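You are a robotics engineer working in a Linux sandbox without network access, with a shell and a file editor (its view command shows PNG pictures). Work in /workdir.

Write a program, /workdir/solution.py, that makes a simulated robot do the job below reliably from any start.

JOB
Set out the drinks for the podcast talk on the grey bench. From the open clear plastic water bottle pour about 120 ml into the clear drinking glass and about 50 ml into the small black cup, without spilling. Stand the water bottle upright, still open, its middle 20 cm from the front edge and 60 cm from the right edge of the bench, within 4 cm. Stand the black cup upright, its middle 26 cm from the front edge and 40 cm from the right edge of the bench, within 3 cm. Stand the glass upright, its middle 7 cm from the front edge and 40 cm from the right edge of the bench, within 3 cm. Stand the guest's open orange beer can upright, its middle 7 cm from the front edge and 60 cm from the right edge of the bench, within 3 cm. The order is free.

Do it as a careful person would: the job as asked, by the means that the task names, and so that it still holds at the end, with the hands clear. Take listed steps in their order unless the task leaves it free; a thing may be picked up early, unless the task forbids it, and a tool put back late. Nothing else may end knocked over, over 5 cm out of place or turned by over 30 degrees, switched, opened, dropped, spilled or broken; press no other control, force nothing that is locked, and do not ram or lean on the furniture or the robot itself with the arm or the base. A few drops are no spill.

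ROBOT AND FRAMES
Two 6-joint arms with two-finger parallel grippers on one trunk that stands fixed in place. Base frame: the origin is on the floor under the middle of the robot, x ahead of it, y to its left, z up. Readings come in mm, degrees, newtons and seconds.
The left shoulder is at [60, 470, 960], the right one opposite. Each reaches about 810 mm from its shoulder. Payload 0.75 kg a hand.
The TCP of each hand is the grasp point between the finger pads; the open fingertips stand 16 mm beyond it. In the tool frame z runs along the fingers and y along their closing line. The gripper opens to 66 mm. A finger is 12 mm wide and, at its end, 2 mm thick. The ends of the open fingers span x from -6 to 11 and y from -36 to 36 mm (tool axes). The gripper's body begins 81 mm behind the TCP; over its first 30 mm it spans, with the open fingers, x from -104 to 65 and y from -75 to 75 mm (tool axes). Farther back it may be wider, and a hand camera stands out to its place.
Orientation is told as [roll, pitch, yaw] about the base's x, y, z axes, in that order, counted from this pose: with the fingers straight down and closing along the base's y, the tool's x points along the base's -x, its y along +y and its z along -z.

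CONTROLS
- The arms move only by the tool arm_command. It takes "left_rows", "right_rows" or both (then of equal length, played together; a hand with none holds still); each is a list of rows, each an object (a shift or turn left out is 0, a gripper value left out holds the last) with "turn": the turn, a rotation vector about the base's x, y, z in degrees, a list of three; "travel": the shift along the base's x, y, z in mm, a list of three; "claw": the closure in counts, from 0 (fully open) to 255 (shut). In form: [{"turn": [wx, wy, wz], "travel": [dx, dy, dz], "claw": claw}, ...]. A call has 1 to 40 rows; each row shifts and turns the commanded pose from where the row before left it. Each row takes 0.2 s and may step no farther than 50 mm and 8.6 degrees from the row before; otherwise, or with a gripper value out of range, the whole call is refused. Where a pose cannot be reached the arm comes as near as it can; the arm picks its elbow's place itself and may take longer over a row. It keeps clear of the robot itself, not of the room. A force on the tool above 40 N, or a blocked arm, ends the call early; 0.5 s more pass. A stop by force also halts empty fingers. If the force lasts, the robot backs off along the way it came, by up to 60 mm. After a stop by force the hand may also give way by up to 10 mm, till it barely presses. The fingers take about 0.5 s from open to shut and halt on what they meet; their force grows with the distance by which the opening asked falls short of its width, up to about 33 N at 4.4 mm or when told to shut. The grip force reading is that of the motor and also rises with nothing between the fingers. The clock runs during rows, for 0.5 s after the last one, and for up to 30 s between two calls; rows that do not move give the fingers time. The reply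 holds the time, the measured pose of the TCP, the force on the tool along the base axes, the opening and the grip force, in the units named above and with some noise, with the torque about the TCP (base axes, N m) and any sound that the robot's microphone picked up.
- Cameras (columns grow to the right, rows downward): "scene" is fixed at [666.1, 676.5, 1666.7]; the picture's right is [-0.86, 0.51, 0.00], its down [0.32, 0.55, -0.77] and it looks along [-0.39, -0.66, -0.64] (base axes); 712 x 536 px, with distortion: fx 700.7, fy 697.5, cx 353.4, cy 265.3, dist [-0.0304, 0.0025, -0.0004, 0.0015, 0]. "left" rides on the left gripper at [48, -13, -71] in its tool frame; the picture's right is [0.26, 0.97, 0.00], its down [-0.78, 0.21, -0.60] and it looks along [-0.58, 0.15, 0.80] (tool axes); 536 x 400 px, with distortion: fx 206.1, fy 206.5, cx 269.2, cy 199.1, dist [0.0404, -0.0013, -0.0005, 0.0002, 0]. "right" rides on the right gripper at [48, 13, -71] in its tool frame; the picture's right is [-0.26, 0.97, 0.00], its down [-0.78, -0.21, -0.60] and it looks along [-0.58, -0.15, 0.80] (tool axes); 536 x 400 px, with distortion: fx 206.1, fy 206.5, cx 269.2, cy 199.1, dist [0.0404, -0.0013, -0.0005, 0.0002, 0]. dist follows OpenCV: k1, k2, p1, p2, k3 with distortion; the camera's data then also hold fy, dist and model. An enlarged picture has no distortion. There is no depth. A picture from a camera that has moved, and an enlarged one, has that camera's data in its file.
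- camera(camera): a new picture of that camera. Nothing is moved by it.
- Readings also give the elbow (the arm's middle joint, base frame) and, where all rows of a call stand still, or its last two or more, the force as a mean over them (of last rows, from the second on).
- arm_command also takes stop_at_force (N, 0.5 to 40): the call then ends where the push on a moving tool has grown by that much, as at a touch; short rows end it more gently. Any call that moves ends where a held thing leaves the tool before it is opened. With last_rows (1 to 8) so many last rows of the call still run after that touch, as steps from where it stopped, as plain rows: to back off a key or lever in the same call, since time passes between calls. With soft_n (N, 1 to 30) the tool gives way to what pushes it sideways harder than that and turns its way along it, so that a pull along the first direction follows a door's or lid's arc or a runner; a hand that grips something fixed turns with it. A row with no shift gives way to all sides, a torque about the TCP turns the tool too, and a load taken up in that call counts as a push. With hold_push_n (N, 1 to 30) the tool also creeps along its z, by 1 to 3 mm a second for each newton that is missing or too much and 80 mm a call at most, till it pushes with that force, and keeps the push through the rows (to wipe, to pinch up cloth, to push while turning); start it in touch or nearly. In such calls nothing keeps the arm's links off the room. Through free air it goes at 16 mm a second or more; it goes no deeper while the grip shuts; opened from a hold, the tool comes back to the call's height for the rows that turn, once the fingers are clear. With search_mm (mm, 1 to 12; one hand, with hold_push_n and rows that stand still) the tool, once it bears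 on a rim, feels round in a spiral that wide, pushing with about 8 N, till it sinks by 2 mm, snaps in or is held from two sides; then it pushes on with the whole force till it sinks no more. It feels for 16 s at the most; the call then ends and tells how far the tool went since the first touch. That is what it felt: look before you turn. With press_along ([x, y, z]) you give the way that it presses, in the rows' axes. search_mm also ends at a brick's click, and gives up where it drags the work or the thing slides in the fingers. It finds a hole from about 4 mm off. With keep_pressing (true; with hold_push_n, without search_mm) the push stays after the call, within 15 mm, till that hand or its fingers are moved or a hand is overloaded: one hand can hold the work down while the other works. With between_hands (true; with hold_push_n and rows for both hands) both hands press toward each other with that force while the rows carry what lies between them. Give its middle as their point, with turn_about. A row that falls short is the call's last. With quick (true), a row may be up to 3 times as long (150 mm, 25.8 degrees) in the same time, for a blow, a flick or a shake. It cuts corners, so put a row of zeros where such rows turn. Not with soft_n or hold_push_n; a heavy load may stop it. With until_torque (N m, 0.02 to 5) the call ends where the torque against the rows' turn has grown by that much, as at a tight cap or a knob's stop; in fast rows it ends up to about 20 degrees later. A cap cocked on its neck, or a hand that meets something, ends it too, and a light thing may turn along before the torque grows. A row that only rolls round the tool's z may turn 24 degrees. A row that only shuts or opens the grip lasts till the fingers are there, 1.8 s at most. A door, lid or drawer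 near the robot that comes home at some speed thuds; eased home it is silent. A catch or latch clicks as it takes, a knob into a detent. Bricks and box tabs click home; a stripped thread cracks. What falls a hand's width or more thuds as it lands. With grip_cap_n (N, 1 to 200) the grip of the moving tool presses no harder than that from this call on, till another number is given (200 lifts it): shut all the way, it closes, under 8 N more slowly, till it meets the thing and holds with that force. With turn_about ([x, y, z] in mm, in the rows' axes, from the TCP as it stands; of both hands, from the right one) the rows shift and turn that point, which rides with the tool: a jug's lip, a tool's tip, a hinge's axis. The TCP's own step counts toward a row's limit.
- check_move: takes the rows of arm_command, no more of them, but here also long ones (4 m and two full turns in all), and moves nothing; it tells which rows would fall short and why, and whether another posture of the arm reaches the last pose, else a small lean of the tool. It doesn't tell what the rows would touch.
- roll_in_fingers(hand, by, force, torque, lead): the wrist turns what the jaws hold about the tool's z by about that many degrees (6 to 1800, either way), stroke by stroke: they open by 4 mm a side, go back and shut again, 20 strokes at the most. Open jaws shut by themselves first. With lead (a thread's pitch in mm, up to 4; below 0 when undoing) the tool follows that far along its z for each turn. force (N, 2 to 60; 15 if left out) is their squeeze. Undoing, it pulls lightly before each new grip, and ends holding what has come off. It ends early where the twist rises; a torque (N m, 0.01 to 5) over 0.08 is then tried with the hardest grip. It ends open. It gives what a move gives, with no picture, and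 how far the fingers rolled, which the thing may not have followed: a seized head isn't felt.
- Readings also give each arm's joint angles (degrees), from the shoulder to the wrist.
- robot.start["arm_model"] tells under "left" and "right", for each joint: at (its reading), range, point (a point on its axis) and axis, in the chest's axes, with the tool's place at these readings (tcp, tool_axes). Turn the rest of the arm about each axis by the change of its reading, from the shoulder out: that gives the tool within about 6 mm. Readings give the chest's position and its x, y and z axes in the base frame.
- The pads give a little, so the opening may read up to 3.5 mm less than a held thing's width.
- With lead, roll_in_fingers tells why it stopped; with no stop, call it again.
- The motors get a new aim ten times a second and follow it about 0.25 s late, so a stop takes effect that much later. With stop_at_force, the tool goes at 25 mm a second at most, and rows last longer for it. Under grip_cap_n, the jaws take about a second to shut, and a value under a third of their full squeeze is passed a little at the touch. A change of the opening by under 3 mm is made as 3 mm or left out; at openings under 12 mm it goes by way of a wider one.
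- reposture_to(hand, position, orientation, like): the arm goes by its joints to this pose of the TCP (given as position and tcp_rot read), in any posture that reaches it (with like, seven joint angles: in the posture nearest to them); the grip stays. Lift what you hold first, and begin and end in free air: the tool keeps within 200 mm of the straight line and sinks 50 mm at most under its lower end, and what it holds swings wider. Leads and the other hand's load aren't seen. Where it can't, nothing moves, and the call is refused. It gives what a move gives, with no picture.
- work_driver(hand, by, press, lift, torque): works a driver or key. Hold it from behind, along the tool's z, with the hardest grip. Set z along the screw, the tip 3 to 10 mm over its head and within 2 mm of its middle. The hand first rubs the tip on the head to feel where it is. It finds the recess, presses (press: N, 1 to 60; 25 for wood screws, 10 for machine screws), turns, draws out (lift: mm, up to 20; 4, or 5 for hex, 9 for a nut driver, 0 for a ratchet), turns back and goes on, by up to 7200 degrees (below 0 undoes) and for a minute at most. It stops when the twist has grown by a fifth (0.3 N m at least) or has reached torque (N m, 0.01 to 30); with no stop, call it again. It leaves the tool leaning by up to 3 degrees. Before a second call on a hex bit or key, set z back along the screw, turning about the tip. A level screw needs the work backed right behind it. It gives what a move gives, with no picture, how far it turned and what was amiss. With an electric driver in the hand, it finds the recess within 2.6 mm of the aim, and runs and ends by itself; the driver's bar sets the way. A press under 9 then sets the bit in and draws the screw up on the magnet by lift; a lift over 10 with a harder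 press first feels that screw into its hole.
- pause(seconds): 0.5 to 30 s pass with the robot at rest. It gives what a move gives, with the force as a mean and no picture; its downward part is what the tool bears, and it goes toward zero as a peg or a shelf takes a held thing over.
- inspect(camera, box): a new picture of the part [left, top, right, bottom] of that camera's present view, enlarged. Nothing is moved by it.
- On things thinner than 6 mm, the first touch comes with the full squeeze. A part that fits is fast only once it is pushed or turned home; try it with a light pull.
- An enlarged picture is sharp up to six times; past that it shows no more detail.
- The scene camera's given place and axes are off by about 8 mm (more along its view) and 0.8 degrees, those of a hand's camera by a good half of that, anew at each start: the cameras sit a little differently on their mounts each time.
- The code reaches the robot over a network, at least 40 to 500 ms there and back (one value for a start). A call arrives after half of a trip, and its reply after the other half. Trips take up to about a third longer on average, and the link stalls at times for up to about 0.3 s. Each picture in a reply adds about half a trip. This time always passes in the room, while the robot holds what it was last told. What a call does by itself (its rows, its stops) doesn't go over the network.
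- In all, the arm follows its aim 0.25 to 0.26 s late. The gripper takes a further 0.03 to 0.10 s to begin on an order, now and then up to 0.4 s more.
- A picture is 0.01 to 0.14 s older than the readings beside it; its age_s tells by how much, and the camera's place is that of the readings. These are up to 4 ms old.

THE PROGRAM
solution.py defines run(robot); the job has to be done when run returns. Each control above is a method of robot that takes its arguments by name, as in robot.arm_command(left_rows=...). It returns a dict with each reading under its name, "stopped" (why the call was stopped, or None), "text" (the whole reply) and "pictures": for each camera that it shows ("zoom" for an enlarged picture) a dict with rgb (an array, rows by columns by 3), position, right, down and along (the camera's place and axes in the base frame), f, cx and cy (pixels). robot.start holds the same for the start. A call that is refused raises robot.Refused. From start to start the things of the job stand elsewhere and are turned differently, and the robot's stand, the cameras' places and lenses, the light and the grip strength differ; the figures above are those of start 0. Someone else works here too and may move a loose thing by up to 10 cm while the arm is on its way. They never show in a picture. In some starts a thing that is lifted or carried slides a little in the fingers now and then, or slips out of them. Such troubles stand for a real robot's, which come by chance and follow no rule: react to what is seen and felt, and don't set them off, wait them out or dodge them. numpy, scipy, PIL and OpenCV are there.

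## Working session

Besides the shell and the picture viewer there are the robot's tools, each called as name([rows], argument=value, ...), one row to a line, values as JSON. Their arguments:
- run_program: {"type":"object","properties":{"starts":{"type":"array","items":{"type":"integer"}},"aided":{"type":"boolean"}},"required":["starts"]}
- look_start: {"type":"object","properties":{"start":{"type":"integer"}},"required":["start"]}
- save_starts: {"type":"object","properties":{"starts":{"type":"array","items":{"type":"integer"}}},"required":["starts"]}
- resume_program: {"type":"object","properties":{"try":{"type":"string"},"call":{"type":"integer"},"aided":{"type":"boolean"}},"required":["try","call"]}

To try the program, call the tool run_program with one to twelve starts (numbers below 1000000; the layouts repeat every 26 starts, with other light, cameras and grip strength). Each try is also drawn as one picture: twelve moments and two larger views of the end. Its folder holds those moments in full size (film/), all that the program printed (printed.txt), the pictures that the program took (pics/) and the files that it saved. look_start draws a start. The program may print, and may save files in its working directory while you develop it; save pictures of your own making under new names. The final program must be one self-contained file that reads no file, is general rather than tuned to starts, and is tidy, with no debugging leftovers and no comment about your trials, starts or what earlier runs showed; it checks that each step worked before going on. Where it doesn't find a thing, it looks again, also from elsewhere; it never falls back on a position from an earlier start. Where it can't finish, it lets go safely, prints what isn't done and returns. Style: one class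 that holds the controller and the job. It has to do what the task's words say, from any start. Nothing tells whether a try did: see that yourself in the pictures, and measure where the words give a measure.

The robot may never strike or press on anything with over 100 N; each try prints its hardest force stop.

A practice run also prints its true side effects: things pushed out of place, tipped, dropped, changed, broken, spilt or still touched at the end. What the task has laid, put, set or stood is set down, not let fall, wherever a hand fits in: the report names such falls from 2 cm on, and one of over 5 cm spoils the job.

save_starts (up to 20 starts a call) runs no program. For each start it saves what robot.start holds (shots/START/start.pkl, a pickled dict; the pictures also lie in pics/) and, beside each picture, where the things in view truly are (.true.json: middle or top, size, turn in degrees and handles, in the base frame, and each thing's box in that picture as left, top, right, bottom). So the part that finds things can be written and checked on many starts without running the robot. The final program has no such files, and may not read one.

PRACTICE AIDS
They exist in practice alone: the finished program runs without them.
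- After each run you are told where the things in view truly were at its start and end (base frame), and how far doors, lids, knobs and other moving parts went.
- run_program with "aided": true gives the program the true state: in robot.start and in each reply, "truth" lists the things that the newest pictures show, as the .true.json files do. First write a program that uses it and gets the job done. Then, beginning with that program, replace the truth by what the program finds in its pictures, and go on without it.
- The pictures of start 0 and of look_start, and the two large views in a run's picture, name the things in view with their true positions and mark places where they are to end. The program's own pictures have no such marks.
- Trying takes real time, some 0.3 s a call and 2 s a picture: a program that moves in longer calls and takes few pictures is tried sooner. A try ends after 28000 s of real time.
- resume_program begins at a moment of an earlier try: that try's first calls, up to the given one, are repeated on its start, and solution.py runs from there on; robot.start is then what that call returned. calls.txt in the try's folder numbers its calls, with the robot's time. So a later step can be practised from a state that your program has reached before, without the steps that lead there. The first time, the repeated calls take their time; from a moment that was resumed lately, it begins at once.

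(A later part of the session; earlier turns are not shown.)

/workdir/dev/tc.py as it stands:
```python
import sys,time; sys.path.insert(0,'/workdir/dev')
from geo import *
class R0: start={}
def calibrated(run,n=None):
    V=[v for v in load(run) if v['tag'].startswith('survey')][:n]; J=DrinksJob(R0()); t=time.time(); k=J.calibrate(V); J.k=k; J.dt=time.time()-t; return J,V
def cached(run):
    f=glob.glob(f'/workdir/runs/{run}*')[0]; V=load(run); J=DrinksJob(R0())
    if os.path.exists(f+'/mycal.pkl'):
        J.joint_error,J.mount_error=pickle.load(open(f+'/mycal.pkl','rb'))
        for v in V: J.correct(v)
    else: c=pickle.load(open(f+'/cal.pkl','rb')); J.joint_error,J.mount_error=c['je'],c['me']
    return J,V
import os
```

```bash
cd /workdir && cat src/30_calib.py src/40_find.py
```

```text
    # -------------------------------------------------------- self-calibration

    def landmarks(self, view):
        """Keypoint rays and descriptors, and the end rays of straight edges, in the camera's axes."""
        grey, mask = self.brightness(view).astype(np.uint8), self.unhidden(view, 9)
        own = dict(view, axes=np.eye(3))
        points, descriptors = cv2.SIFT_create(900, contrastThreshold=0.018).detectAndCompute(grey, mask)
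        descriptors = np.sqrt(descriptors / descriptors.sum(1, keepdims=True))
        ends = cv2.createLineSegmentDetector(cv2.LSD_REFINE_STD, 0.8, 0.7, 1.5).detect(grey)[0]
        ends = ends.reshape(-1, 2, 2) + 0.125
        length = np.linalg.norm(ends[:, 0] - ends[:, 1], axis=1)
        inner = np.clip(ends[:, :1] + np.array([[0.15], [0.5], [0.85]]) * (ends[:, 1:] - ends[:, :1]),
                        0, np.array(grey.shape[::-1]) - 1).astype(int)
        ends = ends[(length > 22) & mask[inner[..., 1], inner[..., 0]].all(1)]
        return sight(own, [np.subtract(p.pt, 0.25) for p in points]), descriptors, sight(own, ends)

    @staticmethod
    def pair_up(views, marks, gate):
        """Keypoints that look alike in two views and whose rays meet within gate degrees."""
        pairs = []
        for i, j in itertools.combinations(range(len(views)), 2):
            base = views[j]["place"] - views[i]["place"]
            one, two = marks[i][0] @ views[i]["axes"].T, marks[j][0] @ views[j]["axes"].T
            off = np.cross(unit(base), one) @ two.T
            ahead = (one @ unit(base))[:, None] - two @ unit(base)
            parallax = one @ two.T
            slack = np.radians(gate)
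            possible = (np.abs(off) < slack) & (ahead > -slack) & (parallax > 0.35)
            likeness = np.where(possible, marks[i][1] @ marks[j][1].T, 0)
            second, first = np.sort(np.c_[likeness, np.zeros(len(one))], 1)[:, -2:].T
            best = likeness.argmax(1)
            sure = ((first > 0.88) & (1 - first < 0.6 * (1 - np.maximum(second, 0.8)))
                    & (likeness.argmax(0)[best] == np.arange(len(one))))
            pairs += [(i, j, *marks[i][0][k], *marks[j][0][best[k]]) for k in np.flatnonzero(sure)]
        pairs = np.array(pairs).reshape(-1, 8)
        return pairs[:, 0].astype(int), pairs[:, 1].astype(int), pairs[:, 2:5], pairs[:, 5:]

    @staticmethod
    def fingertips(hand, views):
        """Rays, in the camera's axes, to the corners of the two open fingertips."""
        views = [view for view in views if view["camera"] == hand]
        backlit = np.percentile([view["image"].mean(2) for view in views], 80, 0).astype(np.float32)
        in_tool = dict(views[0], place=CAMERA_PLACE[hand], axes=CAMERA_AXES[hand])
        across, along = np.meshgrid(*[np.arange(-18, 18, 0.125)] * 2)
        corners = []
        for tip in FINGERTIPS:
            ray = unit(tip - CAMERA_PLACE[hand])
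            sideways = unit(np.cross(ray, [1.0, 0, 0]))
            pixels = project(in_tool, tip + across[..., None] * sideways + along[..., None] * np.cross(sideways, ray))
            patch = cv2.remap(backlit, pixels.astype(np.float32), None, cv2.INTER_CUBIC)
            dark = (patch < np.percentile(patch, [4, 70]).mean()).astype(np.uint8)
            _, parts, sizes, _ = cv2.connectedComponentsWithStats(dark)
            jut = np.where(parts == 1 + sizes[1:, cv2.CC_STAT_AREA].argmax(), along - np.sign(tip[1]) * across, -np.inf)
            corners.append(pixels.reshape(-1, 2)[jut.argmax()])
        return sight(dict(in_tool, axes=np.eye(3)), corners)

    def calibrate(self, views):
        """Finds the joints' zero errors and the cameras' mount errors from a set of views.

        The rays to one spot have to meet, most straight edges of the room run along the base's
        axes, and the fingertips are where the hand has them. Returns how many keypoint pairs agree.
        """
        marks = [self.landmarks(view) for view in views]
        owner = np.concatenate([np.full(len(mark[2]), k) for k, mark in enumerate(marks)])
        ends = np.concatenate([mark[2] for mark in marks])
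        sheets, middles = np.cross(ends[:, 0], ends[:, 1]), unit(ends.sum(1))
        sharpness = np.array([view["focal"][0] for view in views]).clip(None, 400) / 206
        tips = {hand: self.fingertips(hand, views) for hand in SHOULDER}
        hand_spread = [0.8, 0.25, 0.35, 2.5, 2.5, 2.5, 4, 4, 4, 0.4, 0.4, 0.4]
        spread = np.array(hand_spread * 2 + [8, 8, 8, 0.8, 0.8, 0.8])

        def adopt(errors):
            for hand, part in (("left", errors[:12]), ("right", errors[12:24])):
                self.joint_error[hand], self.mount_error[hand] = part[:6], part[6:]
            self.mount_error["scene"] = errors[24:]
            for view in views:
                self.correct(view)
            return np.array([view["place"] for view in views]), np.array([view["axes"] for view in views])

        def misfit(errors, first, second, one, two):
            places, axes = adopt(errors)
            one, two = np.einsum("nij,nj->ni", axes[first], one), np.einsum("nij,nj->ni", axes[second], two)
            base = unit(places[second] - places[first])
            lever = np.hypot(np.linalg.norm(np.cross(base, one), axis=1) / sharpness[second],
                             np.linalg.norm(np.cross(base, two), axis=1) / sharpness[first])
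            apart = np.einsum("ni,ni->n", np.cross(base, one), two) / (lever + 0.05)
            across = np.sqrt(np.maximum(1 - np.einsum("nij,nj->ni", axes[owner], middles) ** 2, 0.02))
            skew = np.einsum("nij,nj->ni", axes[owner], sheets) / across * sharpness[owner, None] / 1.5
            astray = []
            for hand in SHOULDER:
                view = next(view for view in views if view["camera"] == hand)
                tcp, tool = forward(hand, view["joints"] + self.joint_error[hand])
                astray += [*(unit(tcp + FINGERTIPS @ tool.T - view["place"]) @ view["axes"] - tips[hand]).ravel()]
            return np.degrees(np.r_[apart, skew[np.arange(len(skew)), np.abs(skew).argmin(1)], astray])

        errors = np.zeros(len(spread))
        adopt(errors)
        for gate, scales in ((7.0, (3.0, 2.0, 1.2, 0.8, 0.5, 0.3)), (1.0, (0.3, 0.2, 0.15)), (0.5, (0.12,) * 4)):
            pairs = self.pair_up(views, marks, gate)
            for scale in scales:
                residual = misfit(errors, *pairs)
                slope = np.array([misfit(errors + step, *pairs) - residual for step in np.diag(spread / 1000)]).T * 1000
                scale = np.repeat([scale, min(scale, 0.07 + scale / 5), 0.06], [len(pairs[0]), len(owner), 12])
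                shift = np.zeros(len(spread))
                for _ in range(8):
                    weight = 1.5 / scale ** 2 / (1 + ((residual + slope @ shift) / scale) ** 2 / 2) ** 2
                    weight[-12:] = scale[-12:] ** -2
                    shift = -np.linalg.solve((slope.T * weight) @ slope + np.eye(len(spread)),
                                             (slope.T * weight) @ residual + errors / spread)
                errors = errors + shift * spread
            adopt(errors)
        return int((np.abs(misfit(errors, *pairs)[:len(pairs[0])]) < 0.2).sum())


    # ---------------------------------------------------------- finding things

    @staticmethod
    def colours(view):
        """Maps, from 0 to 1, of the colours by which the things are known."""
        if "colours" not in view:
            red, green, blue = np.log(cv2.GaussianBlur(view["image"].astype(np.float32), (0, 0), 0.6) + 4).transpose(2, 0, 1)
            warm, cool = red - green, blue - green
            warm, cool = warm - np.median(warm), cool - np.median(cool)
            view["colours"] = {name: np.clip(share, 0, 1).astype(np.float32) for name, share in {
                "orange": np.minimum(warm - 0.25, -cool) * 4,
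                "yellow": np.minimum(-cool - 0.15, 0.55 - warm) * 3,
                "green": np.minimum(-warm - 0.08, -cool - 0.03) * 5,
                "dark": (np.percentile(green, 70) - green - 0.3) * 3 - np.abs(warm) * 3}.items()}
        return view["colours"]

    @staticmethod
    def edges(view, blur):
        """Edge strength and direction (as a doubled angle) per pixel, whatever the contrast."""
        if ("edges", blur) not in view:
            image = cv2.GaussianBlur(np.sqrt(view["image"].astype(np.float32) + 2), (0, 0), 0.5 + blur / 4)
            gx, gy = cv2.Scharr(image, -1, 1, 0), cv2.Scharr(image, -1, 0, 1)
            tensor = np.dstack([(gx * gx - gy * gy).sum(2), 2 * (gx * gy).sum(2), (gx * gx + gy * gy).sum(2)])
            tensor = cv2.GaussianBlur(tensor, (0, 0), blur)
            usual = cv2.GaussianBlur(tensor[..., 2], (0, 0), 2 * blur + 1) + 3 * np.median(tensor[..., 2])
            view["edges", blur] = tensor[..., :2] / np.sqrt(usual * (usual + tensor[..., 2]))[..., None]
        return view["edges", blur]

    @staticmethod
    def sample(layer, pixels):
        """Values of a picture layer at an array of rows of pixels; zero outside."""
        return np.concatenate([cv2.remap(layer, part.astype(np.float32), None, cv2.INTER_LINEAR)
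                               for part in np.array_split(pixels, len(pixels) // 30000 + 1)])

    def along_edges(self, view, points, tangents, blur):
        """How well the view's edges bear out a line at these points, and which points are in view."""
        pixels = project(view, points)
        way = project(view, points + tangents) - pixels
        doubled = np.stack([way[..., 1] ** 2 - way[..., 0] ** 2, -2 * way[..., 0] * way[..., 1]], -1)
        doubled /= np.linalg.norm(doubled, axis=-1, keepdims=True) + 1e-9
        seen = self.sample(self.unhidden(view), pixels)
        return (self.sample(self.edges(view, blur), pixels) * doubled).sum(-1) * seen, seen

    def likeness(self, view, name, places, slack):
        """How much the view speaks for the thing at each place, and how much of it is in view there."""
        thing, places = THINGS[name], places[:, None].astype(np.float32)
        offset = (view["place"] - places) * [1, 1, 0]
        near, distance = unit(offset), np.linalg.norm(offset, axis=-1, keepdims=True)
        side = np.cross(UP, near)

        def surface(radius, height, angle):
            outward = near * np.cos(angle) + side * np.sin(angle)
            return places + outward * radius + UP * height, np.cross(UP, outward)

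        lines = [surface(radius, height, np.radians(np.linspace(-span, span, span // 12, endpoint=span < 170))[:, None])
                 for radius, height, span in thing["rims"]]
        radius, height = np.linspace(*thing["wall"], 6).T[..., None]
        for sign in (-1, 1):
            points = surface(radius, height, sign * np.arccos(np.minimum(radius / distance, 1)))[0]
            lines.append((points, unit(points[:, -1:] - points[:, :1]) + 0 * points))
        scale = view["focal"][0] / np.linalg.norm(view["place"] - places.mean(0)[0] - UP * thing["height"] / 2)
        blur = float(np.clip(round(slack * scale * 2) / 2, 1, 6))
        match, seen = self.along_edges(view, *(np.concatenate(part, 1) for part in zip(*lines)), blur)
        score, shown = match.mean(1), seen.mean(1)
        for colour, radius, lowest, highest, span in thing["paint"]:
            height = np.resize([lowest, highest, (lowest + highest) / 2], 9)[:, None]
            pixels = project(view, surface(radius, height, np.radians(np.linspace(-span, span, 9))[:, None])[0])
            paint = (self.sample(self.colours(view)[colour], pixels) - 0.4) * self.sample(self.unhidden(view), pixels)
            score = score + 0.3 * paint.mean(1) / len(thing["paint"])
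        return score, shown

    def search(self, views, name, middle, reach, slack=1.5):
        """The likeliest free place of a thing within reach of middle, and its score per view that shows it."""
        def best(middle, reach, step, count):
            xs, ys = (np.arange(-half, half + 0.01, step) for half in np.broadcast_to(reach, 2))
            places = middle + np.stack(np.meshgrid(xs, ys, [0.0]), -1).reshape(-1, 3)
            score, shown = np.sum([self.likeness(view, name, places, max(step / 2, slack)) for view in views], 0)
            grid = score - 0.5 * THINGS[name]["sure"] * shown
            for other, place in self.at.items():
                grid[(other != name) & (np.linalg.norm(places - place, axis=1) < 55)] = -9
            grid = grid.reshape(len(ys), len(xs)).astype(np.float32)
            peaks = np.flatnonzero(grid == cv2.dilate(grid, np.ones((7, 7))))
            return [(grid.flat[k], places[k], score[k] / max(shown[k], 0.6))
                    for k in peaks[np.argsort(-grid.flat[peaks])[:count]]]

        found = max((best(peak[1], 5, 1.0, 1)[0] for peak in best(middle, reach, 4.0, 4)), key=lambda peak: peak[0])
        return best(found[1], 1.0, 0.2, 1)[0][1:]

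    def find_bench(self, views):
        """The bench's front right corner, from the straight edges at the height of its top; None if unclear."""
        def support(xs, ys, way):
            points = np.stack(np.broadcast_arrays(xs, ys, BENCH), -1)
            return sum(self.along_edges(view, points, way, 1.0)[0].mean(1) for view in views)

        xs, ys = np.arange(150.0, 450.0), np.arange(-950.0, -450.0)
        front = support(xs[:, None], np.linspace(-500, 300, 80), [0, 1, 0])
        along = xs[front.argmax()] + np.r_[np.linspace(5, 70, 40), np.linspace(80, 400, 25)]
        right = support(along, ys[:, None], [1, 0, 0])
        if min(front.max(), right.max()) < 1.5:
            return None
        return np.array([xs[front.argmax()], ys[right.argmax()], BENCH])

    def survey(self):
        """Looks the bench over, calibrates arms and cameras by those views, and finds the bench and the things."""
        views = []
        for shift in ([0] * 6, [6, 3, -3, 8, -6, -30], [-6, 3, -3, -8, 6, 30]):
            for hand, postures in SURVEY.items():
                for posture in postures:
                    self.reposture(hand, np.add(posture, shift, dtype=float))
                    views.append(self.photograph(hand))
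                self.reposture(hand, REST)
            views.append(self.photograph("scene"))
            views = views[-27:]
            self.at = {}
            self.corner = self.find_bench(views) if self.calibrate(views) > 150 else None
            if self.corner is None:
                continue
            for name in ("can", "cup", "bottle", "glass"):
                place, score = self.search(views, name, self.corner + [210, 650, 0], (200, 400))
                if score > THINGS[name]["sure"]:
                    self.at[name] = place
            if len(self.at) == len(THINGS):
                return
        missing = ["bench"] if self.corner is None else [name for name in THINGS if name not in self.at]
        raise RuntimeError(f"the {' and the '.join(missing)} can't be found")

    def look_out(self, hand, aside=0.0):
        """Holds a hand high and drawn in, its camera towards the things."""
        waist = bearing(self.corner + [170, 540, 0] - SHOULDER[hand]) + aside
        self.travel(hand, np.r_[waist, REST[1:]])

    def refresh(self):
        """Looks with all cameras where the things stand now; returns the names of those that weren't seen."""
        middle = self.corner + [190, 580, 60]
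        views = [self.enlarge(camera, middle, 330) for camera in ("left", "right", "scene")]
        unseen = []
        for name, last in list(self.at.items()):
            place, score = self.search(views, name, last, 8)
            if score < 1.6 * THINGS[name]["sure"]:
                elsewhere, better = self.search(views, name, last, 130)
                if better > score + 0.1:
                    place, score = elsewhere, better
            if score > THINGS[name]["sure"]:
                self.at[name] = place
            else:
                unseen.append(name)
        return unseen

    def look_round(self):
        """Finds all things anew, from several sides if need be."""
        unseen = set(self.at)
        for aside in (0, -20, 20):
            for hand in SHOULDER:
                self.look_out(hand, aside)
            unseen &= set(self.refresh())
            if not unseen:
                return
        self.survey()
```

```bash
cd /workdir && cat src/50_plan.py src/60_carry.py
```

```text
    # ---------------------------------------------------------------- planning

    @staticmethod
    def balls(hand, q, opening=66):
        """Balls that cover an arm's fingers, hand and forearm."""
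        elbow, wrist, tcp, axes = links(hand, q)
        finger = FINGER_BALLS + [0, opening / 2, 0, 0]
        local = np.vstack([finger, finger * [1, -1, 1, 1], HAND_BALLS])
        return np.vstack([np.c_[tcp + local[:, :3] @ axes.T, local[:, 3]],
                          np.linspace(np.r_[wrist, 42], np.r_[elbow, 42], 6)[1:]])

    def clearance(self, balls, ignore=(), boxes=KEEP_OUT):
        """The smallest gap between the balls and the things, the bench and what stands behind."""
        centres, radii = balls[:, :3] - self.corner, balls[:, 3]
        outside = np.maximum(boxes[:, :1] - centres, centres - boxes[:, 1:])
        gaps = [*(np.linalg.norm(np.maximum(outside, 0), axis=2) + np.minimum(outside.max(2), 0))]
        for name, place in self.at.items():
            if name not in ignore:
                aside = np.hypot(*(balls[:, :2] - place[:2]).T) - THINGS[name]["radius"]
                above = centres[:, 2] - THINGS[name]["height"]
                gaps.append(np.hypot(np.maximum(aside, 0), np.maximum(above, 0)) + np.minimum(np.maximum(aside, above), 0))
        return (np.array(gaps) - radii).min()

    @staticmethod
    def apart(balls, others):
        return (np.linalg.norm(balls[:, None, :3] - others[:, :3], axis=2) - balls[:, None, 3] - others[:, 3]).min()

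    def travel(self, hand, q):
        """Takes an empty hand to a posture, by way of drawn-in ones where the direct way is tight."""
        start = self.joints(hand)
        other = "left" if hand == "right" else "right"
        others = self.balls(other, self.joints(other))
        leave, arrive = np.r_[start[0], REST[1:3], start[3:]], np.r_[q[0], REST[1:3], q[3:]]

        def room(way):
            swept = np.vstack([self.balls(hand, a + (b - a) * share) for a, b in zip([start] + way, way)
                               for share in np.linspace(0.08, 1, 12)])
            return min(self.clearance(swept), self.apart(swept, others), 45) - 4 * len(way)

        for posture in max(([q], [leave, q], [arrive, q], [leave, arrive, q]), key=room):
            self.reposture(hand, posture)

    @staticmethod
    def holding(hold, foot, azimuth, tilt=0.0):
        """Tool pose for a held thing with its foot at a place, tipped to the hand's left by tilt."""
        frame = turn([0, 0, azimuth]) @ turn([-tilt, 0, 0])
        return foot + frame @ hold["offset"], frame @ hold["axes"]

    def carrying(self, hold, foot, azimuth, tilt=0.0, ignore=()):
        """The posture for a held thing's pose, and the clearance of the arm and the thing there."""
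        name, hand = hold["name"], hold["hand"]
        q = inverse(hand, *self.holding(hold, foot, azimuth, tilt), hold["branch"])
        if joint_room(q) < 4:
            return None, -np.inf
        axis = turn([0, 0, azimuth]) @ turn([-tilt, 0, 0]) @ UP
        body = np.c_[foot + np.linspace(0, THINGS[name]["height"] - 20, 7)[:, None] * axis, np.full(7, THINGS[name]["radius"])]
        return q, min(self.clearance(self.balls(hand, q, hold["widths"][1]), [name]),
                      self.clearance(body, [name, *ignore], KEEP_OUT[1:]))

    def stations(self, hold, foot, azimuth):
        """Tool places on the way in to a thing, the last one being the grasp, and the tool's axes."""
        place, axes = self.holding(hold, foot, azimuth)
        return [place - axes[:, 2] * back + UP * up for back, up in hold["stations"]] + [place], axes

    def merit(self, hold, foot, azimuth):
        """The clearance of the open hand's way in to a thing, and its joints' room."""
        hand = hold["hand"]
        places, axes = self.stations(hold, foot, azimuth)
        way = [a + (b - a) * share for a, b in zip(places, places[1:]) for share in (0, 0.33, 0.67)] + places[-1:]
        postures = [inverse(hand, place, axes, hold["branch"]) for place in way]
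        room = min(min(joint_room(q), np.inf if q is None else q[2] - 24) for q in postures)
        if room < 3 or np.abs(np.diff(postures, axis=0)).max() > 45:
            return -np.inf, room
        swept = np.vstack([self.balls(hand, q, hold["opening"]) for q in postures])
        return min(self.clearance(swept, [hold["name"]]), self.carrying(hold, foot, azimuth)[1]), room

    def azimuths(self, hold, foot, least):
        """(score, azimuth) of the ways to stand the hand at a thing with at least that clearance, best first."""
        found = []
        for swing in range(-50, 51, 10):
            azimuth = bearing(foot - SHOULDER[hold["hand"]]) + hold["swing"] + swing
            clearance, room = self.merit(hold, foot, azimuth)
            if clearance >= least:
                found.append((min(clearance, 25) + 0.6 * min(room, 12) - 0.08 * abs(swing), azimuth))
        return sorted(found, reverse=True)

    def route(self, hold, start, start_azimuth, end, end_azimuth):
        """Postures that carry a thing low over the bench and round the others; None if there's no way."""
        shoulder, cell = SHOULDER[hold["hand"]], 20.0
        swings = start_azimuth - bearing(start - shoulder), end_azimuth - bearing(end - shoulder)

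        def posture(foot):
            weights = np.linalg.norm([foot - end, foot - start], axis=1) + 1e-6
            return self.carrying(hold, foot + UP * LIFT, bearing(foot - shoulder) + np.average(swings, weights=weights))

        least = min(14, posture(start)[1] - 1, posture(end)[1] - 1)
        if least < 0:
            return None
        lowest = np.minimum(self.corner + [45, 60, 0], start)
        queue, seen = [(0.0, 0.0, [(0, 0)])], {(0, 0): 0.0}
        while queue:
            _, cost, path = heapq.heappop(queue)
            if np.linalg.norm(start[:2] + cell * np.array(path[-1]) - end[:2]) < 1.5 * cell:
                feet = np.vstack([start + cell * np.c_[path, np.zeros(len(path))], end])
                feet[1:-1] = (feet[:-2] + 2 * feet[1:-1] + feet[2:]) / 4
                postures = [posture(foot)[0] for foot in feet]
                sound = all(q is not None for q in postures) and np.abs(np.diff(postures, axis=0)).max() < 35
                return postures if sound else None
            for step in itertools.product((-1, 0, 1), repeat=2):
                near = (path[-1][0] + step[0], path[-1][1] + step[1])
                foot = start + cell * np.array([*near, 0])
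                if near in seen or (foot < lowest).any():
                    continue
                q, seen[near] = posture(foot)
                if seen[near] >= least:
                    price = cost + cell * np.hypot(*step) * (1 + max(40 - seen[near], 0) / 8 + max(14 - joint_room(q), 0) / 3)
                    heapq.heappush(queue, (price + np.linalg.norm(foot - end), price, path + [near]))
        return None

    def plan(self, name, goal):
        """A hold, and azimuths at both ends, with which a thing can be taken to goal; None if none."""
        grip, options = GRIPS[name], []
        for (rank, dip), offset in itertools.product(enumerate(grip["dips"]), grip["offsets"]):
            hold = {**grip, "name": name, "offset": np.array(offset, float), "axes": pointing(0, dip)}
            ends = self.azimuths(hold, goal, 12)[:2]
            starts = self.azimuths(hold, self.at[name], 4)[:2] if ends else []
            options += [(one[0] + two[0] - 3 * rank, hold, one[1], two[1]) for one in starts for two in ends]
        for _, hold, first, last in sorted(options, key=lambda option: -option[0])[:6]:
            if self.route(hold, self.at[name], first, goal, last) is not None:
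                return hold, first, last
        return None

    def plan_with(self, name, goal, changes):
        """The plan that there would be with some things elsewhere, or gone where their place is None."""
        actual = self.at
        self.at = {key: place for key, place in {**actual, **changes}.items() if place is not None}
        plan = self.plan(name, goal)
        self.at = actual
        return plan

    def goal(self, name):
        return self.corner + [*GOALS[name][:2], 0]

    def next_move(self, names):
        """The thing to move next, and where to, so that one of names gets to its goal."""
        for name in names:
            if self.plan(name, self.goal(name)):
                return name, self.goal(name)
        spots = [self.corner + [x, y, 0] for x in range(60, 331, 45) for y in range(400, 781, 45)]
        for other in sorted(THINGS, key=lambda other: other not in names):
            for name in names:
                if other == name or not self.plan_with(name, self.goal(name), {other: None}):
                    continue
                taken = [self.goal(name)] + [place for key, place in self.at.items() if key != other]
                free = [spot for spot in [self.goal(other)] + sorted(spots, key=lambda spot: np.linalg.norm(spot - self.at[other]))
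                        if min(np.linalg.norm(spot - place) for place in taken) > 105]
                for spot in free:
                    if self.plan_with(name, self.goal(name), {other: spot}) and self.plan(other, spot):
                        return other, spot
        raise RuntimeError(f"there is no clear way to move the {' or the '.join(names)}")

    # ---------------------------------------------------------------- carrying

    def holds(self):
        """Whether the jaws still stand as they do on the held thing."""
        narrowest, widest = self.hold["widths"]
        return narrowest < self.opening(self.hold["hand"]) < widest

    def foot(self):
        """Where the held thing's foot is over the bench, and the hand's azimuth."""
        place, axes = self.pose(self.hold["hand"])
        frame = axes @ self.hold["axes"].T
        return np.r_[(place - frame @ self.hold["offset"])[:2], BENCH], bearing(frame[:, 0])

    def pick(self, hold, azimuth):
        """Looks, grips a thing and lifts it a little. False, with the hand clear again, if that failed."""
        name, hand, expected = hold["name"], hold["hand"], dict(self.at)
        places, axes = self.stations(hold, self.at[name], azimuth)
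        self.look_out("left" if hand == "right" else "right")
        self.travel(hand, inverse(hand, places[0], axes, hold["branch"]))
        unseen = self.refresh()
        if name in unseen or any(np.linalg.norm(self.at[key] - expected[key]) > 15 for key in expected):
            return False

        self.move(hand, places[1], axes, step=25, within=4)
        height = THINGS[name]["height"]
        view = self.enlarge(hand, self.at[name] + UP * 0.62 * height, 0.3 * height + 48)
        place, score = self.search([view], name, self.at[name], 24, slack=0.4)
        if score < 0.7 * THINGS[name]["sure"] or np.linalg.norm(place - self.at[name]) > 15:
            self.move(hand, places[0], axes)
            return False

        self.at[name] = place
        places, axes = self.stations(hold, place, azimuth)
        arrived = (self.move(hand, places[2], axes, step=15, within=1.0, width=hold["opening"])
                   and self.move(hand, places[3], axes, step=5))
        self.hold = {**hold, "offset": np.r_[hold["offset"][:2], self.pose(hand)[0][2] - BENCH]}
        del self.at[name]
        if arrived:
            self.grip(hand, 0)
        if arrived and self.holds():
            self.load[hand] = hold["load"]
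            if self.move(hand, *self.holding(self.hold, place + UP * LIFT, azimuth), step=5) and self.holds():
                return True
        self.put_down()
        return False

    def transport(self, end, azimuth):
        """Carries the held thing low to over a place. False if there's no way or it didn't get there."""
        hand = self.hold["hand"]
        postures = self.route(self.hold, *self.foot(), end, azimuth)
        return (postures is not None and self.follow(hand, postures) and self.holds()
                and self.move(hand, *self.holding(self.hold, end + UP * LIFT, azimuth), step=8, within=3) and self.holds())

    def put_down(self):
        """Sets down what is held where it is, opens, and draws the hand back the way it came in."""
        hold, hand = self.hold, self.hold["hand"]
        foot, azimuth = self.foot()
        if self.holds():
            self.move(hand, *self.holding(hold, foot + UP * 12, azimuth), step=4)
            self.touching = True
            self.move(hand, *self.holding(hold, foot - UP * 3, azimuth), step=3)
            self.touching = False
        self.load[hand] = 0.0
        self.grip(hand, hold["opening"])
        self.hold, self.at[hold["name"]] = None, foot
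        here, axes = self.pose(hand)
        far, near, over = (here - axes[:, 2] * back + UP * up for back, up in hold["stations"])
        self.move(hand, over, axes, step=6)
        self.move(hand, near, axes, step=15)
        self.move(hand, far, axes, step=25, width=66)

    def carry(self, name, goal):
        """One attempt at taking a thing to a place; the things are looked for afterwards."""
        hold, first, last = self.plan(name, goal)
        if self.pick(hold, first):
            self.transport(goal, last)
            self.put_down()
        self.look_round()

    def misplaced(self, names):
        return [name for name in names if np.linalg.norm(self.at[name] - self.goal(name)) > 0.55 * GOALS[name][2]]

    def arrange(self, names):
        """Stands things on their goals, moving aside what is in the way."""
        for _ in range(10):
            if not self.misplaced(names):
                return
            self.carry(*self.next_move(self.misplaced(names)))
        raise RuntimeError(f"the {' and the '.join(self.misplaced(names))} can't be placed")
```

```bash
cd /workdir && cat dev/x.sh dev/dbg.py dev/e14.py dev/e15.py
```

```text
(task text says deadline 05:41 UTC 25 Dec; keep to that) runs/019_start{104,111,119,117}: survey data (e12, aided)
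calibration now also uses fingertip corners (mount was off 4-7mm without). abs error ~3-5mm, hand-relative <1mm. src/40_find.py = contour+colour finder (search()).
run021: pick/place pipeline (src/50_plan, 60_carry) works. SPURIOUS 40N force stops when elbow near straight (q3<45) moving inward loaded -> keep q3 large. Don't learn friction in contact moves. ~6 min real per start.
#!/bin/sh
# experiment build: src parts (without the tail) + dbg + dev/$1.py
cd /workdir; cat $(ls src/*.py | grep -v 99_) dev/dbg.py > dev/core.py; cat dev/core.py dev/$1.py > solution.py; python3 -m py_compile solution.py

import pickle
np.set_printoptions(suppress=True,linewidth=200,precision=1)
_LOG=[]
def lp(*a): _LOG.append(' '.join(str(np.round(x,2) if isinstance(x,(float,np.floating)) else x) for x in a))
NAMES={'bottle':'water bottle','glass':'glass','cup':'mixing cup','can':'open beer can'}
CAL={10:dict(right=[5.6,1.8,-2,-.5,0,.2,-.4,-.1,.5,1.7,-1.4,1.5],left=[-3.3,.8,-5.2,.3,.3,0,1.1,-.2,0,-2.9,-.7,.5]),
     4:dict(right=[-.9,-.6,2.5,.1,-.1,-.2,.6,-.1,-.2,-1.8,-1.6,-1.5],left=[-1.9,-2.3,7,.4,-.2,.2,0,-.3,.3,-.2,.7,2.8])}
class Spy:
    def __init__(s,r): s.r=r; s.truth={}; s.n=0; s.Refused=r.Refused; s.start=r.start; s.take(r.start)
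    def take(s,x):
        for t in x.get('truth') or []: s.truth[t['name']]=t
        if 'time_s' in x: s.t=x['time_s']
        return x
    def __getattr__(s,k):
        def f(**a):
            s.n+=1; x=s.take(getattr(s.r,k)(**a))
            if x.get('stopped'): lp('STOPPED',s.n,x['stopped'])
            for l in x['text'].split('\n'):
                if any(w in l for w in('sound','reach','short','slip','left the','heard')): lp('TEXT',s.n,l[:200])
            return x
        return f
class Dbg(DrinksJob):
    def __init__(s,robot):
        super().__init__(Spy(robot)); s.views=[]; s.tag=''
    def restore(s,run):
        c=pickle.load(open(f'/workdir/runs/{run}/cal.pkl','rb')); s.joint_error,s.mount_error=c['je'],c['me']; s.corner=c.get('corner'); s.at=c.get('at',{})
        s.robot.start=dict(s.robot.start,pictures={c:s.robot.camera(camera=c)['pictures'][c] for c in('left','right','scene')})
        for h in SHOULDER: s.command[h]=s.read_joints(h)
    def cal(s,k):
        for h in SHOULDER: s.mount_error[h]=np.array(CAL[k][h][:6],float); s.joint_error[h]=np.array(CAL[k][h][6:],float)
    def photograph(s,camera,box=None):
        v=super().photograph(camera,box); v['tag']=s.tag; v['box']=box; v['call']=s.robot.n; v['truth']=dict(s.robot.truth); v['t']=s.robot.t
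        v['tool']={h:s.pose(h) for h in SHOULDER}; v['width']={h:s.opening(h) for h in SHOULDER}; s.views.append(v); return v
    def move(s,hand,place,axes,*a,**k):
        n=s.robot.n; r=super().move(hand,place,axes,*a,**k); p,R=s.pose(hand)
        lp(f'#{s.robot.n} t{s.robot.t} move',hand[0],s.robot.n-n,place,'miss',p-place,turn_vector(R@axes.T),'q',s.joints(hand).round(0),'w',s.opening(hand),'F%d'%np.linalg.norm(s.state[hand+'_wrist_force'])); return r
    def grip(s,hand,width):
        r=super().grip(hand,width); lp(f'#{s.robot.n} grip',hand[0],width,'->',s.opening(hand),s.state[hand+'_grip_force'],s.pose(hand)[0]); return r
    def search(s,views,name,middle,reach,*a,**k):
        p,sc=super().search(views,name,middle,reach,*a,**k); t=s.robot.truth.get(NAMES[name])
        lp(f'   search {name} v{len(s.views)-1} n{len(views)} r{np.max(reach)}',p[:2],'%.2f'%sc,'err',(p[:2]-t['centre'][:2]) if t else None); return p,sc
    def find_bench(s,views):
        c=super().find_bench(views); t=s.robot.truth.get('face towel'); lp('bench',c,np.array(t['centre'][:2])-[231,174] if t else None); return c
    def calibrate(s,views):
        k=super().calibrate(views); lp('calib',k,s.joint_error,s.mount_error); return k
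    def pick(s,hold,az):
        s.tag='pick '+hold['name']; lp('PICK',hold['name'],hold['offset'],'dip',np.degrees(np.arcsin(-hold['axes'][2,2])),'az',az); r=super().pick(hold,az); lp('PICKED',r); s.tr(hold['name']); s.tag='after '+hold['name']; return r
    def transport(s,end,az):
        r=super().transport(end,az); lp('TRANSPORTED',r,end); s.tr(s.hold['name']); return r
    def put_down(s):
        n=s.hold['name']; super().put_down(); lp('PUT',n,s.at[n]); s.tr(n)
    def reposture(s,hand,q):
        super().reposture(hand,q); lp(f'#{s.robot.n} t{s.robot.t} repost',hand[0],q.round(0),'miss',s.joints(hand)-q)
    def txy(s,n): return np.r_[s.robot.truth[NAMES[n]]['centre'][:2],BENCH]
    def tr(s,n):
        t=s.robot.truth.get(NAMES[n])
        if t: lp('   truth',n,t['centre'],'tilt',t['tilt'],'yaw',t['yaw'],t['foot_top_z'])
    def save(s):
        pickle.dump([{k:x for k,x in v.items() if isinstance(k,str) and k!='colours'} for v in s.views],open('views.pkl','wb')); open('log.txt','w').write('\n'.join(_LOG)+'\n')
        pickle.dump(dict(je=s.joint_error,me=s.mount_error,corner=s.corner,at=s.at),open('cal.pkl','wb'))
def run(robot):
    d=Dbg(robot)
    try: body(d)
    except Exception:
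        import traceback; lp(traceback.format_exc()); print(traceback.format_exc()[-600:])
    finally: d.save()
def body(d):
    d.tag='survey'; d.survey(); d.tag='look'; d.look_round()
    d.arrange(['cup','glass']); d.arrange(['bottle']); d.arrange(['can'])
    print({n:(d.at[n]-d.goal(n))[:2].round() for n in d.at})
def body(d):
    d.restore('023_start30'); h='right'; d.at['bottle']=b=np.array([629,47,BENCH]); d.load[h]=3.
    d.command[h]=d.read_joints(h); d.reposture(h,d.joints(h))
    d.hold=hold={**GRIPS['bottle'],'name':'bottle','offset':np.array([3,0,89.]),'axes':pointing(0,3)}; az=bearing(b-SHOULDER[h])-15; u=heading(az+15)
    d.move(h,*d.holding(hold,b+UP*LIFT,az),step=5,within=3)
    def rep(t): F=np.array(d.state['right_wrist_force']); lp(t,d.joints(h),'F',F,np.linalg.norm(F),d.pose(h)[0],'lag',d.command[h]-d.read_joints(h))
    def stairs(q1,hold_rows,one=True):
        q0=d.joints(h); n=int(abs(q1[2]-q0[2])/2.4)+1; C=[]; S=d.line(h,q0,*forward(h,q1),step=2); Q3=[q[2] for q in S]
        P=[q0]+[S[min(np.searchsorted(Q3,x),len(S)-1)] for x in np.linspace(q0[2],q1[2],n+1)[1:]]
        for a,c in zip(P,P[1:]):
            m=a.copy(); m[1]=c[1]; m[[0,3,4,5]]=((a+c)/2)[[0,3,4,5]]
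            for q,k in((m,0),(c,1)):
                L=d.lead(h,q); l=L.mean(0); l[1:3]=L[k,1:3]; C+=[q-d.joint_error[h]+l]*hold_rows
                if not one: r=d.send(h,C); C=[]; rep(f'  phase{k} {r}')
        if one: r=d.send(h,C); rep(f'stairs {r}')
    IK=lambda k:inverse(h,*d.holding(hold,b+u*k+UP*LIFT,az),-1)
    stairs(IK(-8),2,False); stairs(IK(-30),2); stairs(IK(-55),1); stairs(IK(-110),2)
    for a,c in((-140,None),(-110,-135),(-85,-105),(-65,-85),(-50,-70),(-38,-55)):
        d.move(h,*forward(h,IK(a)),step=20); rep('out')
        if c: d.move(h,*forward(h,IK(c)),step=20); rep('in')
```

```bash
cd /workdir && cat dev/e11.py dev/sv.py dev/tp.py dev/geo.py dev/truth.py; ls runs shots | head -100
```

```text
def yellow(im):
    f=im.astype(np.float32)+3; f=f/np.median(f.reshape(-1,3),0); r,g,b=f.transpose(2,0,1)
    return (b<.5*g)&(r<1.6*g)&(r>.9*g)&(g>.35)
def ring(v,P,rad=45):
    m=yellow(v['image']).astype(np.uint8); u=project(v,P); k=v['focal'][0]/((P-v['place'])@v['axes'][:,2])
    Y,X=np.nonzero(m); ok=np.hypot(X-u[0],Y-u[1])<rad*k
    if ok.sum()<8: return None
    H=cv2.convexHull(np.c_[X,Y][ok].astype(np.float32)); M=cv2.moments(H); return np.array([M['m10'],M['m01']])/M['m00']
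def body(d):
    d.cal(10); h='right'; d.sc=d.photograph('scene'); DIP=15
    b=np.array([552,12,BENCH]); G=np.array([366,-200,BENCH]); C=np.array([548,-209,BENCH])
    az=bearing(b-SHOULDER[h])-15; u=heading(az); R=pointing(az,DIP)
    d.reposture(h,inverse(h,b-u*130+UP*230,pointing(az,20),-1)); d.grip(h,66)
    d.move(h,b-u*100+UP*185,R,within=3); d.move(h,b+UP*185+u*3,R,step=15,within=1)
    d.move(h,b+UP*90+u*3,R,step=6); d.tr('bottle')
    d.grip(h,0); d.tag='b grip'; d.photograph(h); d.tr('bottle'); d.load[h]=3.
    p0,Ra=d.pose(h); S=dict(grip=Ra.T@(b+UP*(p0[2]-BENCH)-p0),ring=Ra.T@(b+UP*199.3-p0))
    d.move(h,p0+UP*20,R,step=6,within=4); d.photograph(h); d.tr('bottle')
    def watch(V,el,z):
        for dist in range(200,420,20):
            k=heading(bearing(SHOULDER['left']-V)+8); eye=V+k*dist+UP*(z+dist*np.tan(np.radians(el)))
            for br in (1,-1):
                q=inverse('left',*d.looking('left',eye,V+UP*z,-90,20),br)
                if joint_room(q)>12 and max(abs(q[3]),abs(q[5]))<150 and min(links('left',q)[2][2],eye[2])>1030: return q
    def at(V,az,t,H):
        u=heading(az); left=heading(az+90); ax=unit(S['ring']-S['grip']*[1,0,1]); Q0=pointing(az,DIP)
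        Q=turn(-u*t)@Q0; t2=t+t-np.degrees(np.arctan2(Q@ax@left,(Q@ax)[2])); Q=turn(-u*t2)@Q0
        lip=S['ring']+ax*13.2+Q0.T@left*11; a=np.radians(t)
        z=max(H+18+45*np.cos(a),22+213*np.cos(a)+20*np.sin(a))
        return V+UP*z-Q@lip,Q,lip
    def tri(vl):
        p,Q=d.pose(h); P=p+Q@S['ring']; vr=d.photograph(h); a=ring(vr,P); c=ring(vl,P)
        if a is None or c is None: lp('no ring',a,c); return
        r1=sight(vr,a); r2=sight(vl,c); s=np.linalg.lstsq(np.c_[r1,-r2],vl['place']-vr['place'],rcond=None)[0]; X=vr['place']+r1*s[0]
        lp('ring',Q.T@(X-p),'was',S['ring'],'gap',np.linalg.norm(X-vl['place']-r2*s[1])); S['ring']=Q.T@(X-p)
    def tilt(): return np.degrees(np.arccos((d.pose(h)[1]@unit(S['ring']-S['grip']*[1,0,1]))[2]))
    first=True
    for V,H,name,els,T,sw in [(G,92,'glass',(20,30,42),[80,84.5,86,88,90],-12),(C,50,'cup',(32,42,52),[85,91.5,93,95],-12)]:
        azg=bearing(V-SHOULDER[h])+sw; p,Q,lip=at(V,azg,60,H)
        if first: [d.move(h,np.r_[w,p0[2]+40],pointing(bearing(np.r_[w,0]-SHOULDER[h])-12,DIP),step=20) for w in ([552,12],[640,-150],[630,-290],[520,-340])]; first=False
        else: d.move(h,d.pose(h)[0]+UP*40,d.pose(h)[1]); d.move(h,p+UP*30,Q,step=15)
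        d.move(h,p,Q,step=15)
        W=[watch(V,el,H/2) for el in els]; lp(W); d.reposture('left',W[1]); d.tag='tri'; tri(d.photograph('left'))
        for t in T:
            p,Q,lip=at(V,azg,min(t,T[0]),H); d.move(h,p,Q,step=10,pivot=lip)
            p,Q,lip=at(V,azg,t,H); d.move(h,p,Q,step=10,pivot=lip); t1=tilt(); d.robot.pause(seconds=1.)
            d.tag=f'{name} flow {t}'; vl=d.photograph('left'); tri(d.enlarge(vl,V+UP*(H*.7+10),90))
            d.state=d.robot.pause(seconds=2.); lp(name,t,'tilt',t1,tilt()); d.tr('bottle')
            p,Q,lip=at(V,azg,T[0]-3,H); d.move(h,p,Q,step=30,pivot=lip)
            for el,q in zip(els,W):
                if q is None: continue
                d.reposture('left',q); d.tag=f'{name} {t} el{el}'; v=dict(vl,joints=None); tp,tR=d.pose('left'); v['place']=tp+tR@(CAMERA_PLACE['left']+d.mount_error['left'][:3]); v['axes']=tR@CAMERA_AXES['left']
                d.enlarge(v,V+UP*H/2,H*.3+35)
        p,Q,lip=at(V,azg,60,H); d.move(h,p,Q,step=15,pivot=lip)
import sys,pickle,cv2,numpy as np,glob,argparse
sys.path.insert(0,'/workdir/dev'); from mont import mont
a=argparse.ArgumentParser(); a.add_argument('run'); a.add_argument('sel',nargs='?',default=':'); a.add_argument('-c',type=int,default=4); a.add_argument('-H',type=int,default=300); a.add_argument('-g',type=float,default=1.5); a.add_argument('-k',default='')
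a=a.parse_args(); V=list(enumerate(pickle.load(open(glob.glob(f'/workdir/runs/{a.run}*/views.pkl')[0],'rb'))))
V=[(i,v) for i,v in V if a.k in v['camera']+('Z' if v['box'] is not None else 'F')+':'+v['tag']]
S=[]
for s in a.sel.split(','): S+=eval(f'V[{s}]') if ':' in s else [V[int(s)]]
ims=[]
for i,v in S:
    im=v['image'][...,::-1]; im=cv2.resize(im,(int(im.shape[1]*a.H/im.shape[0]),a.H),interpolation=cv2.INTER_AREA if a.H<im.shape[0] else cv2.INTER_CUBIC)
    im=(255*(im/255.)**(1/a.g)).astype(np.uint8); cv2.putText(im,f"{i} {v['camera'][0]} {v['tag']}",(4,14),0,.45,(0,255,255),1); ims.append(im)
mont(ims,'/workdir/dev/m.png',a.c); print(len(V),'views')
import sys,time; sys.path.insert(0,'/workdir/dev')
from tc import *
import truth as tr
def world(s):
    T=tr.truth(s); o=tr.offset(T); J=DrinksJob(R0()); J.corner=np.array([290+o[0],-600+o[1],BENCH])
    J.at={n:np.r_[T[NAMES[n]]['centre'][:2],BENCH] for n in THINGS if NAMES[n] in T}; return J
if __name__=='__main__':
 for s in range(26):
    J=world(s)
    if len(J.at)<4 or np.isnan(J.corner[0]): print(s,'incomplete',list(J.at),J.corner); continue
    out=f'{s} {J.corner[:2]} '; t=time.time()
    out+='surv %d '%min(J.clearance(J.balls(h,a+(b-a)*k)) for h in SURVEY for P in [[np.array([0,-19,91,0,109,0.])]+[np.array(q,float) for q in SURVEY[h]]+[REST]] for a,b in zip(P,P[1:]) for k in np.linspace(0,1,10))
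    try:
      for names in(['cup','glass'],['bottle'],['can']):
        while (todo:=[n for n in names if np.linalg.norm(J.at[n]-J.goal(n))>5]):
            n,g=J.next_move(todo); h,a,b=J.plan(n,g); r=J.route(h,J.at[n],a,g,b); S=SHOULDER[h['hand']]
            out+='| %s%s d%d s%+d %d/%d c%d/%d n%d '%(n[:3],'' if np.linalg.norm(g-J.goal(n))<1 else str((g-J.corner)[:2]),round(np.degrees(np.arcsin(-h['axes'][2,2]))),np.sign(h['offset'][1]),round(a-bearing(J.at[n]-S)),round(b-bearing(g-S)),J.merit(h,J.at[n],a)[0],J.merit(h,g,b)[0],len(r)); J.at[n]=g
    except RuntimeError as e: out+='FAIL '+str(e)
    print(out,'%.0fs'%(time.time()-t))
import sys,glob,pickle; sys.path.insert(0,'/workdir/dev')
from core import *
from mont import mont
def load(r):
    V=pickle.load(open(glob.glob(f'/workdir/runs/{r}*/views.pkl')[0],'rb'))
    for v in V: v.setdefault('opening',v['width'].get(v['camera']))
    return V
def rect(v,c,x0,x1,z0,z1,s=4):
    """view resampled on the upright plane through the axis at c that faces the camera"""
    k=unit((c-v['place'])*[1,1,0]); e=np.cross(k,UP)
    X,Z=np.meshgrid(np.arange(x0,x1,1/s),np.arange(z1,z0,-1/s)); P=c+X[...,None]*e+Z[...,None]*UP
    uv=project(v,P).astype(np.float32); return cv2.remap(v['image'],uv[...,0],uv[...,1],cv2.INTER_CUBIC)
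def norm8(im,g=1.4): im=im.astype(np.float32); return (255*np.clip(im/np.percentile(im,99.5),0,1)**(1/g)).astype(np.uint8)
def circ(c,r,z,n=90):
    a=np.linspace(0,2*np.pi,n); return c+np.c_[r*np.cos(a),r*np.sin(a),np.full(n,z)]
def dots(im,v,P,col=(255,0,0),s=1):
    for u in project(v,P)*s+(s-1)/2: cv2.circle(im,tuple(np.round(np.clip(u,-9999,9999)*8).astype(int)),6,col,-1,cv2.LINE_AA,3)
import json, numpy as np
def truth(s):
    T={}
    for c in ['scene','left','right']:
        for t in json.load(open(f'/workdir/shots/{s}/pics/000_{c}.true.json'))['things']: T[t['name']]=t
    return T
def offset(T):
    o=None
    if 'face towel' in T: o=np.array(T['face towel']['centre'][:2])-[521,-426]
    elif 'hair dryer' in T: o=np.array(T['hair dryer']['centre'][:2])-[667,318]
    elif 'green spray bottle' in T: o=np.array(T['green spray bottle']['centre'][:2])-[647,513]
    if o is None: return np.array([np.nan,np.nan])
    return np.round(o/50)*50
if __name__=='__main__':
  import pickle
  SL=np.array([60,470]);SR=np.array([60,-470])
  for s in range(26):
    T=truth(s); o=np.nan_to_num(offset(T),nan=1); d=pickle.load(open(f'/workdir/shots/{s}/start.pkl','rb'))
    out=f'{s:2d} o{o.astype(int)} '
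    for n,k,g in [('water bottle','B',(490,0)),('glass','G',(360,-200)),('mixing cup','C',(550,-200)),('open beer can','K',(360,0))]:
        if n in T:
            p=np.array(T[n]['centre'][:2]); g=g+o
            out+=f"{k}({p[0]-o[0]:.0f},{p[1]-o[1]:.0f}) R{np.linalg.norm(p-SR):.0f}/{np.linalg.norm(g-SR):.0f} "+(f"L{np.linalg.norm(p-SL):.0f}/{np.linalg.norm(g-SL):.0f} " if k in 'BK' else '')
    print(out,'cam',np.round(d['pictures']['scene']['position']).astype(int))
runs:
003_start3
004_start4
005_start10
005_start4
006_start10
007_start10
008_start10
009_start10
010_start10
011_start10
011_start4
011_start5
012_start10
013_start10
014_start10
015_start10
016_start10
017_start10
018_start10
019_start104
019_start111
019_start117
019_start119
020_start10
021_start30
021_start41
022_start30
023_start30
024_start30

shots:
0
1
10
11
12
13
14
15
16
17
18
19
2
20
21
22
23
24
25
3
4
5
6
7
8
9
```

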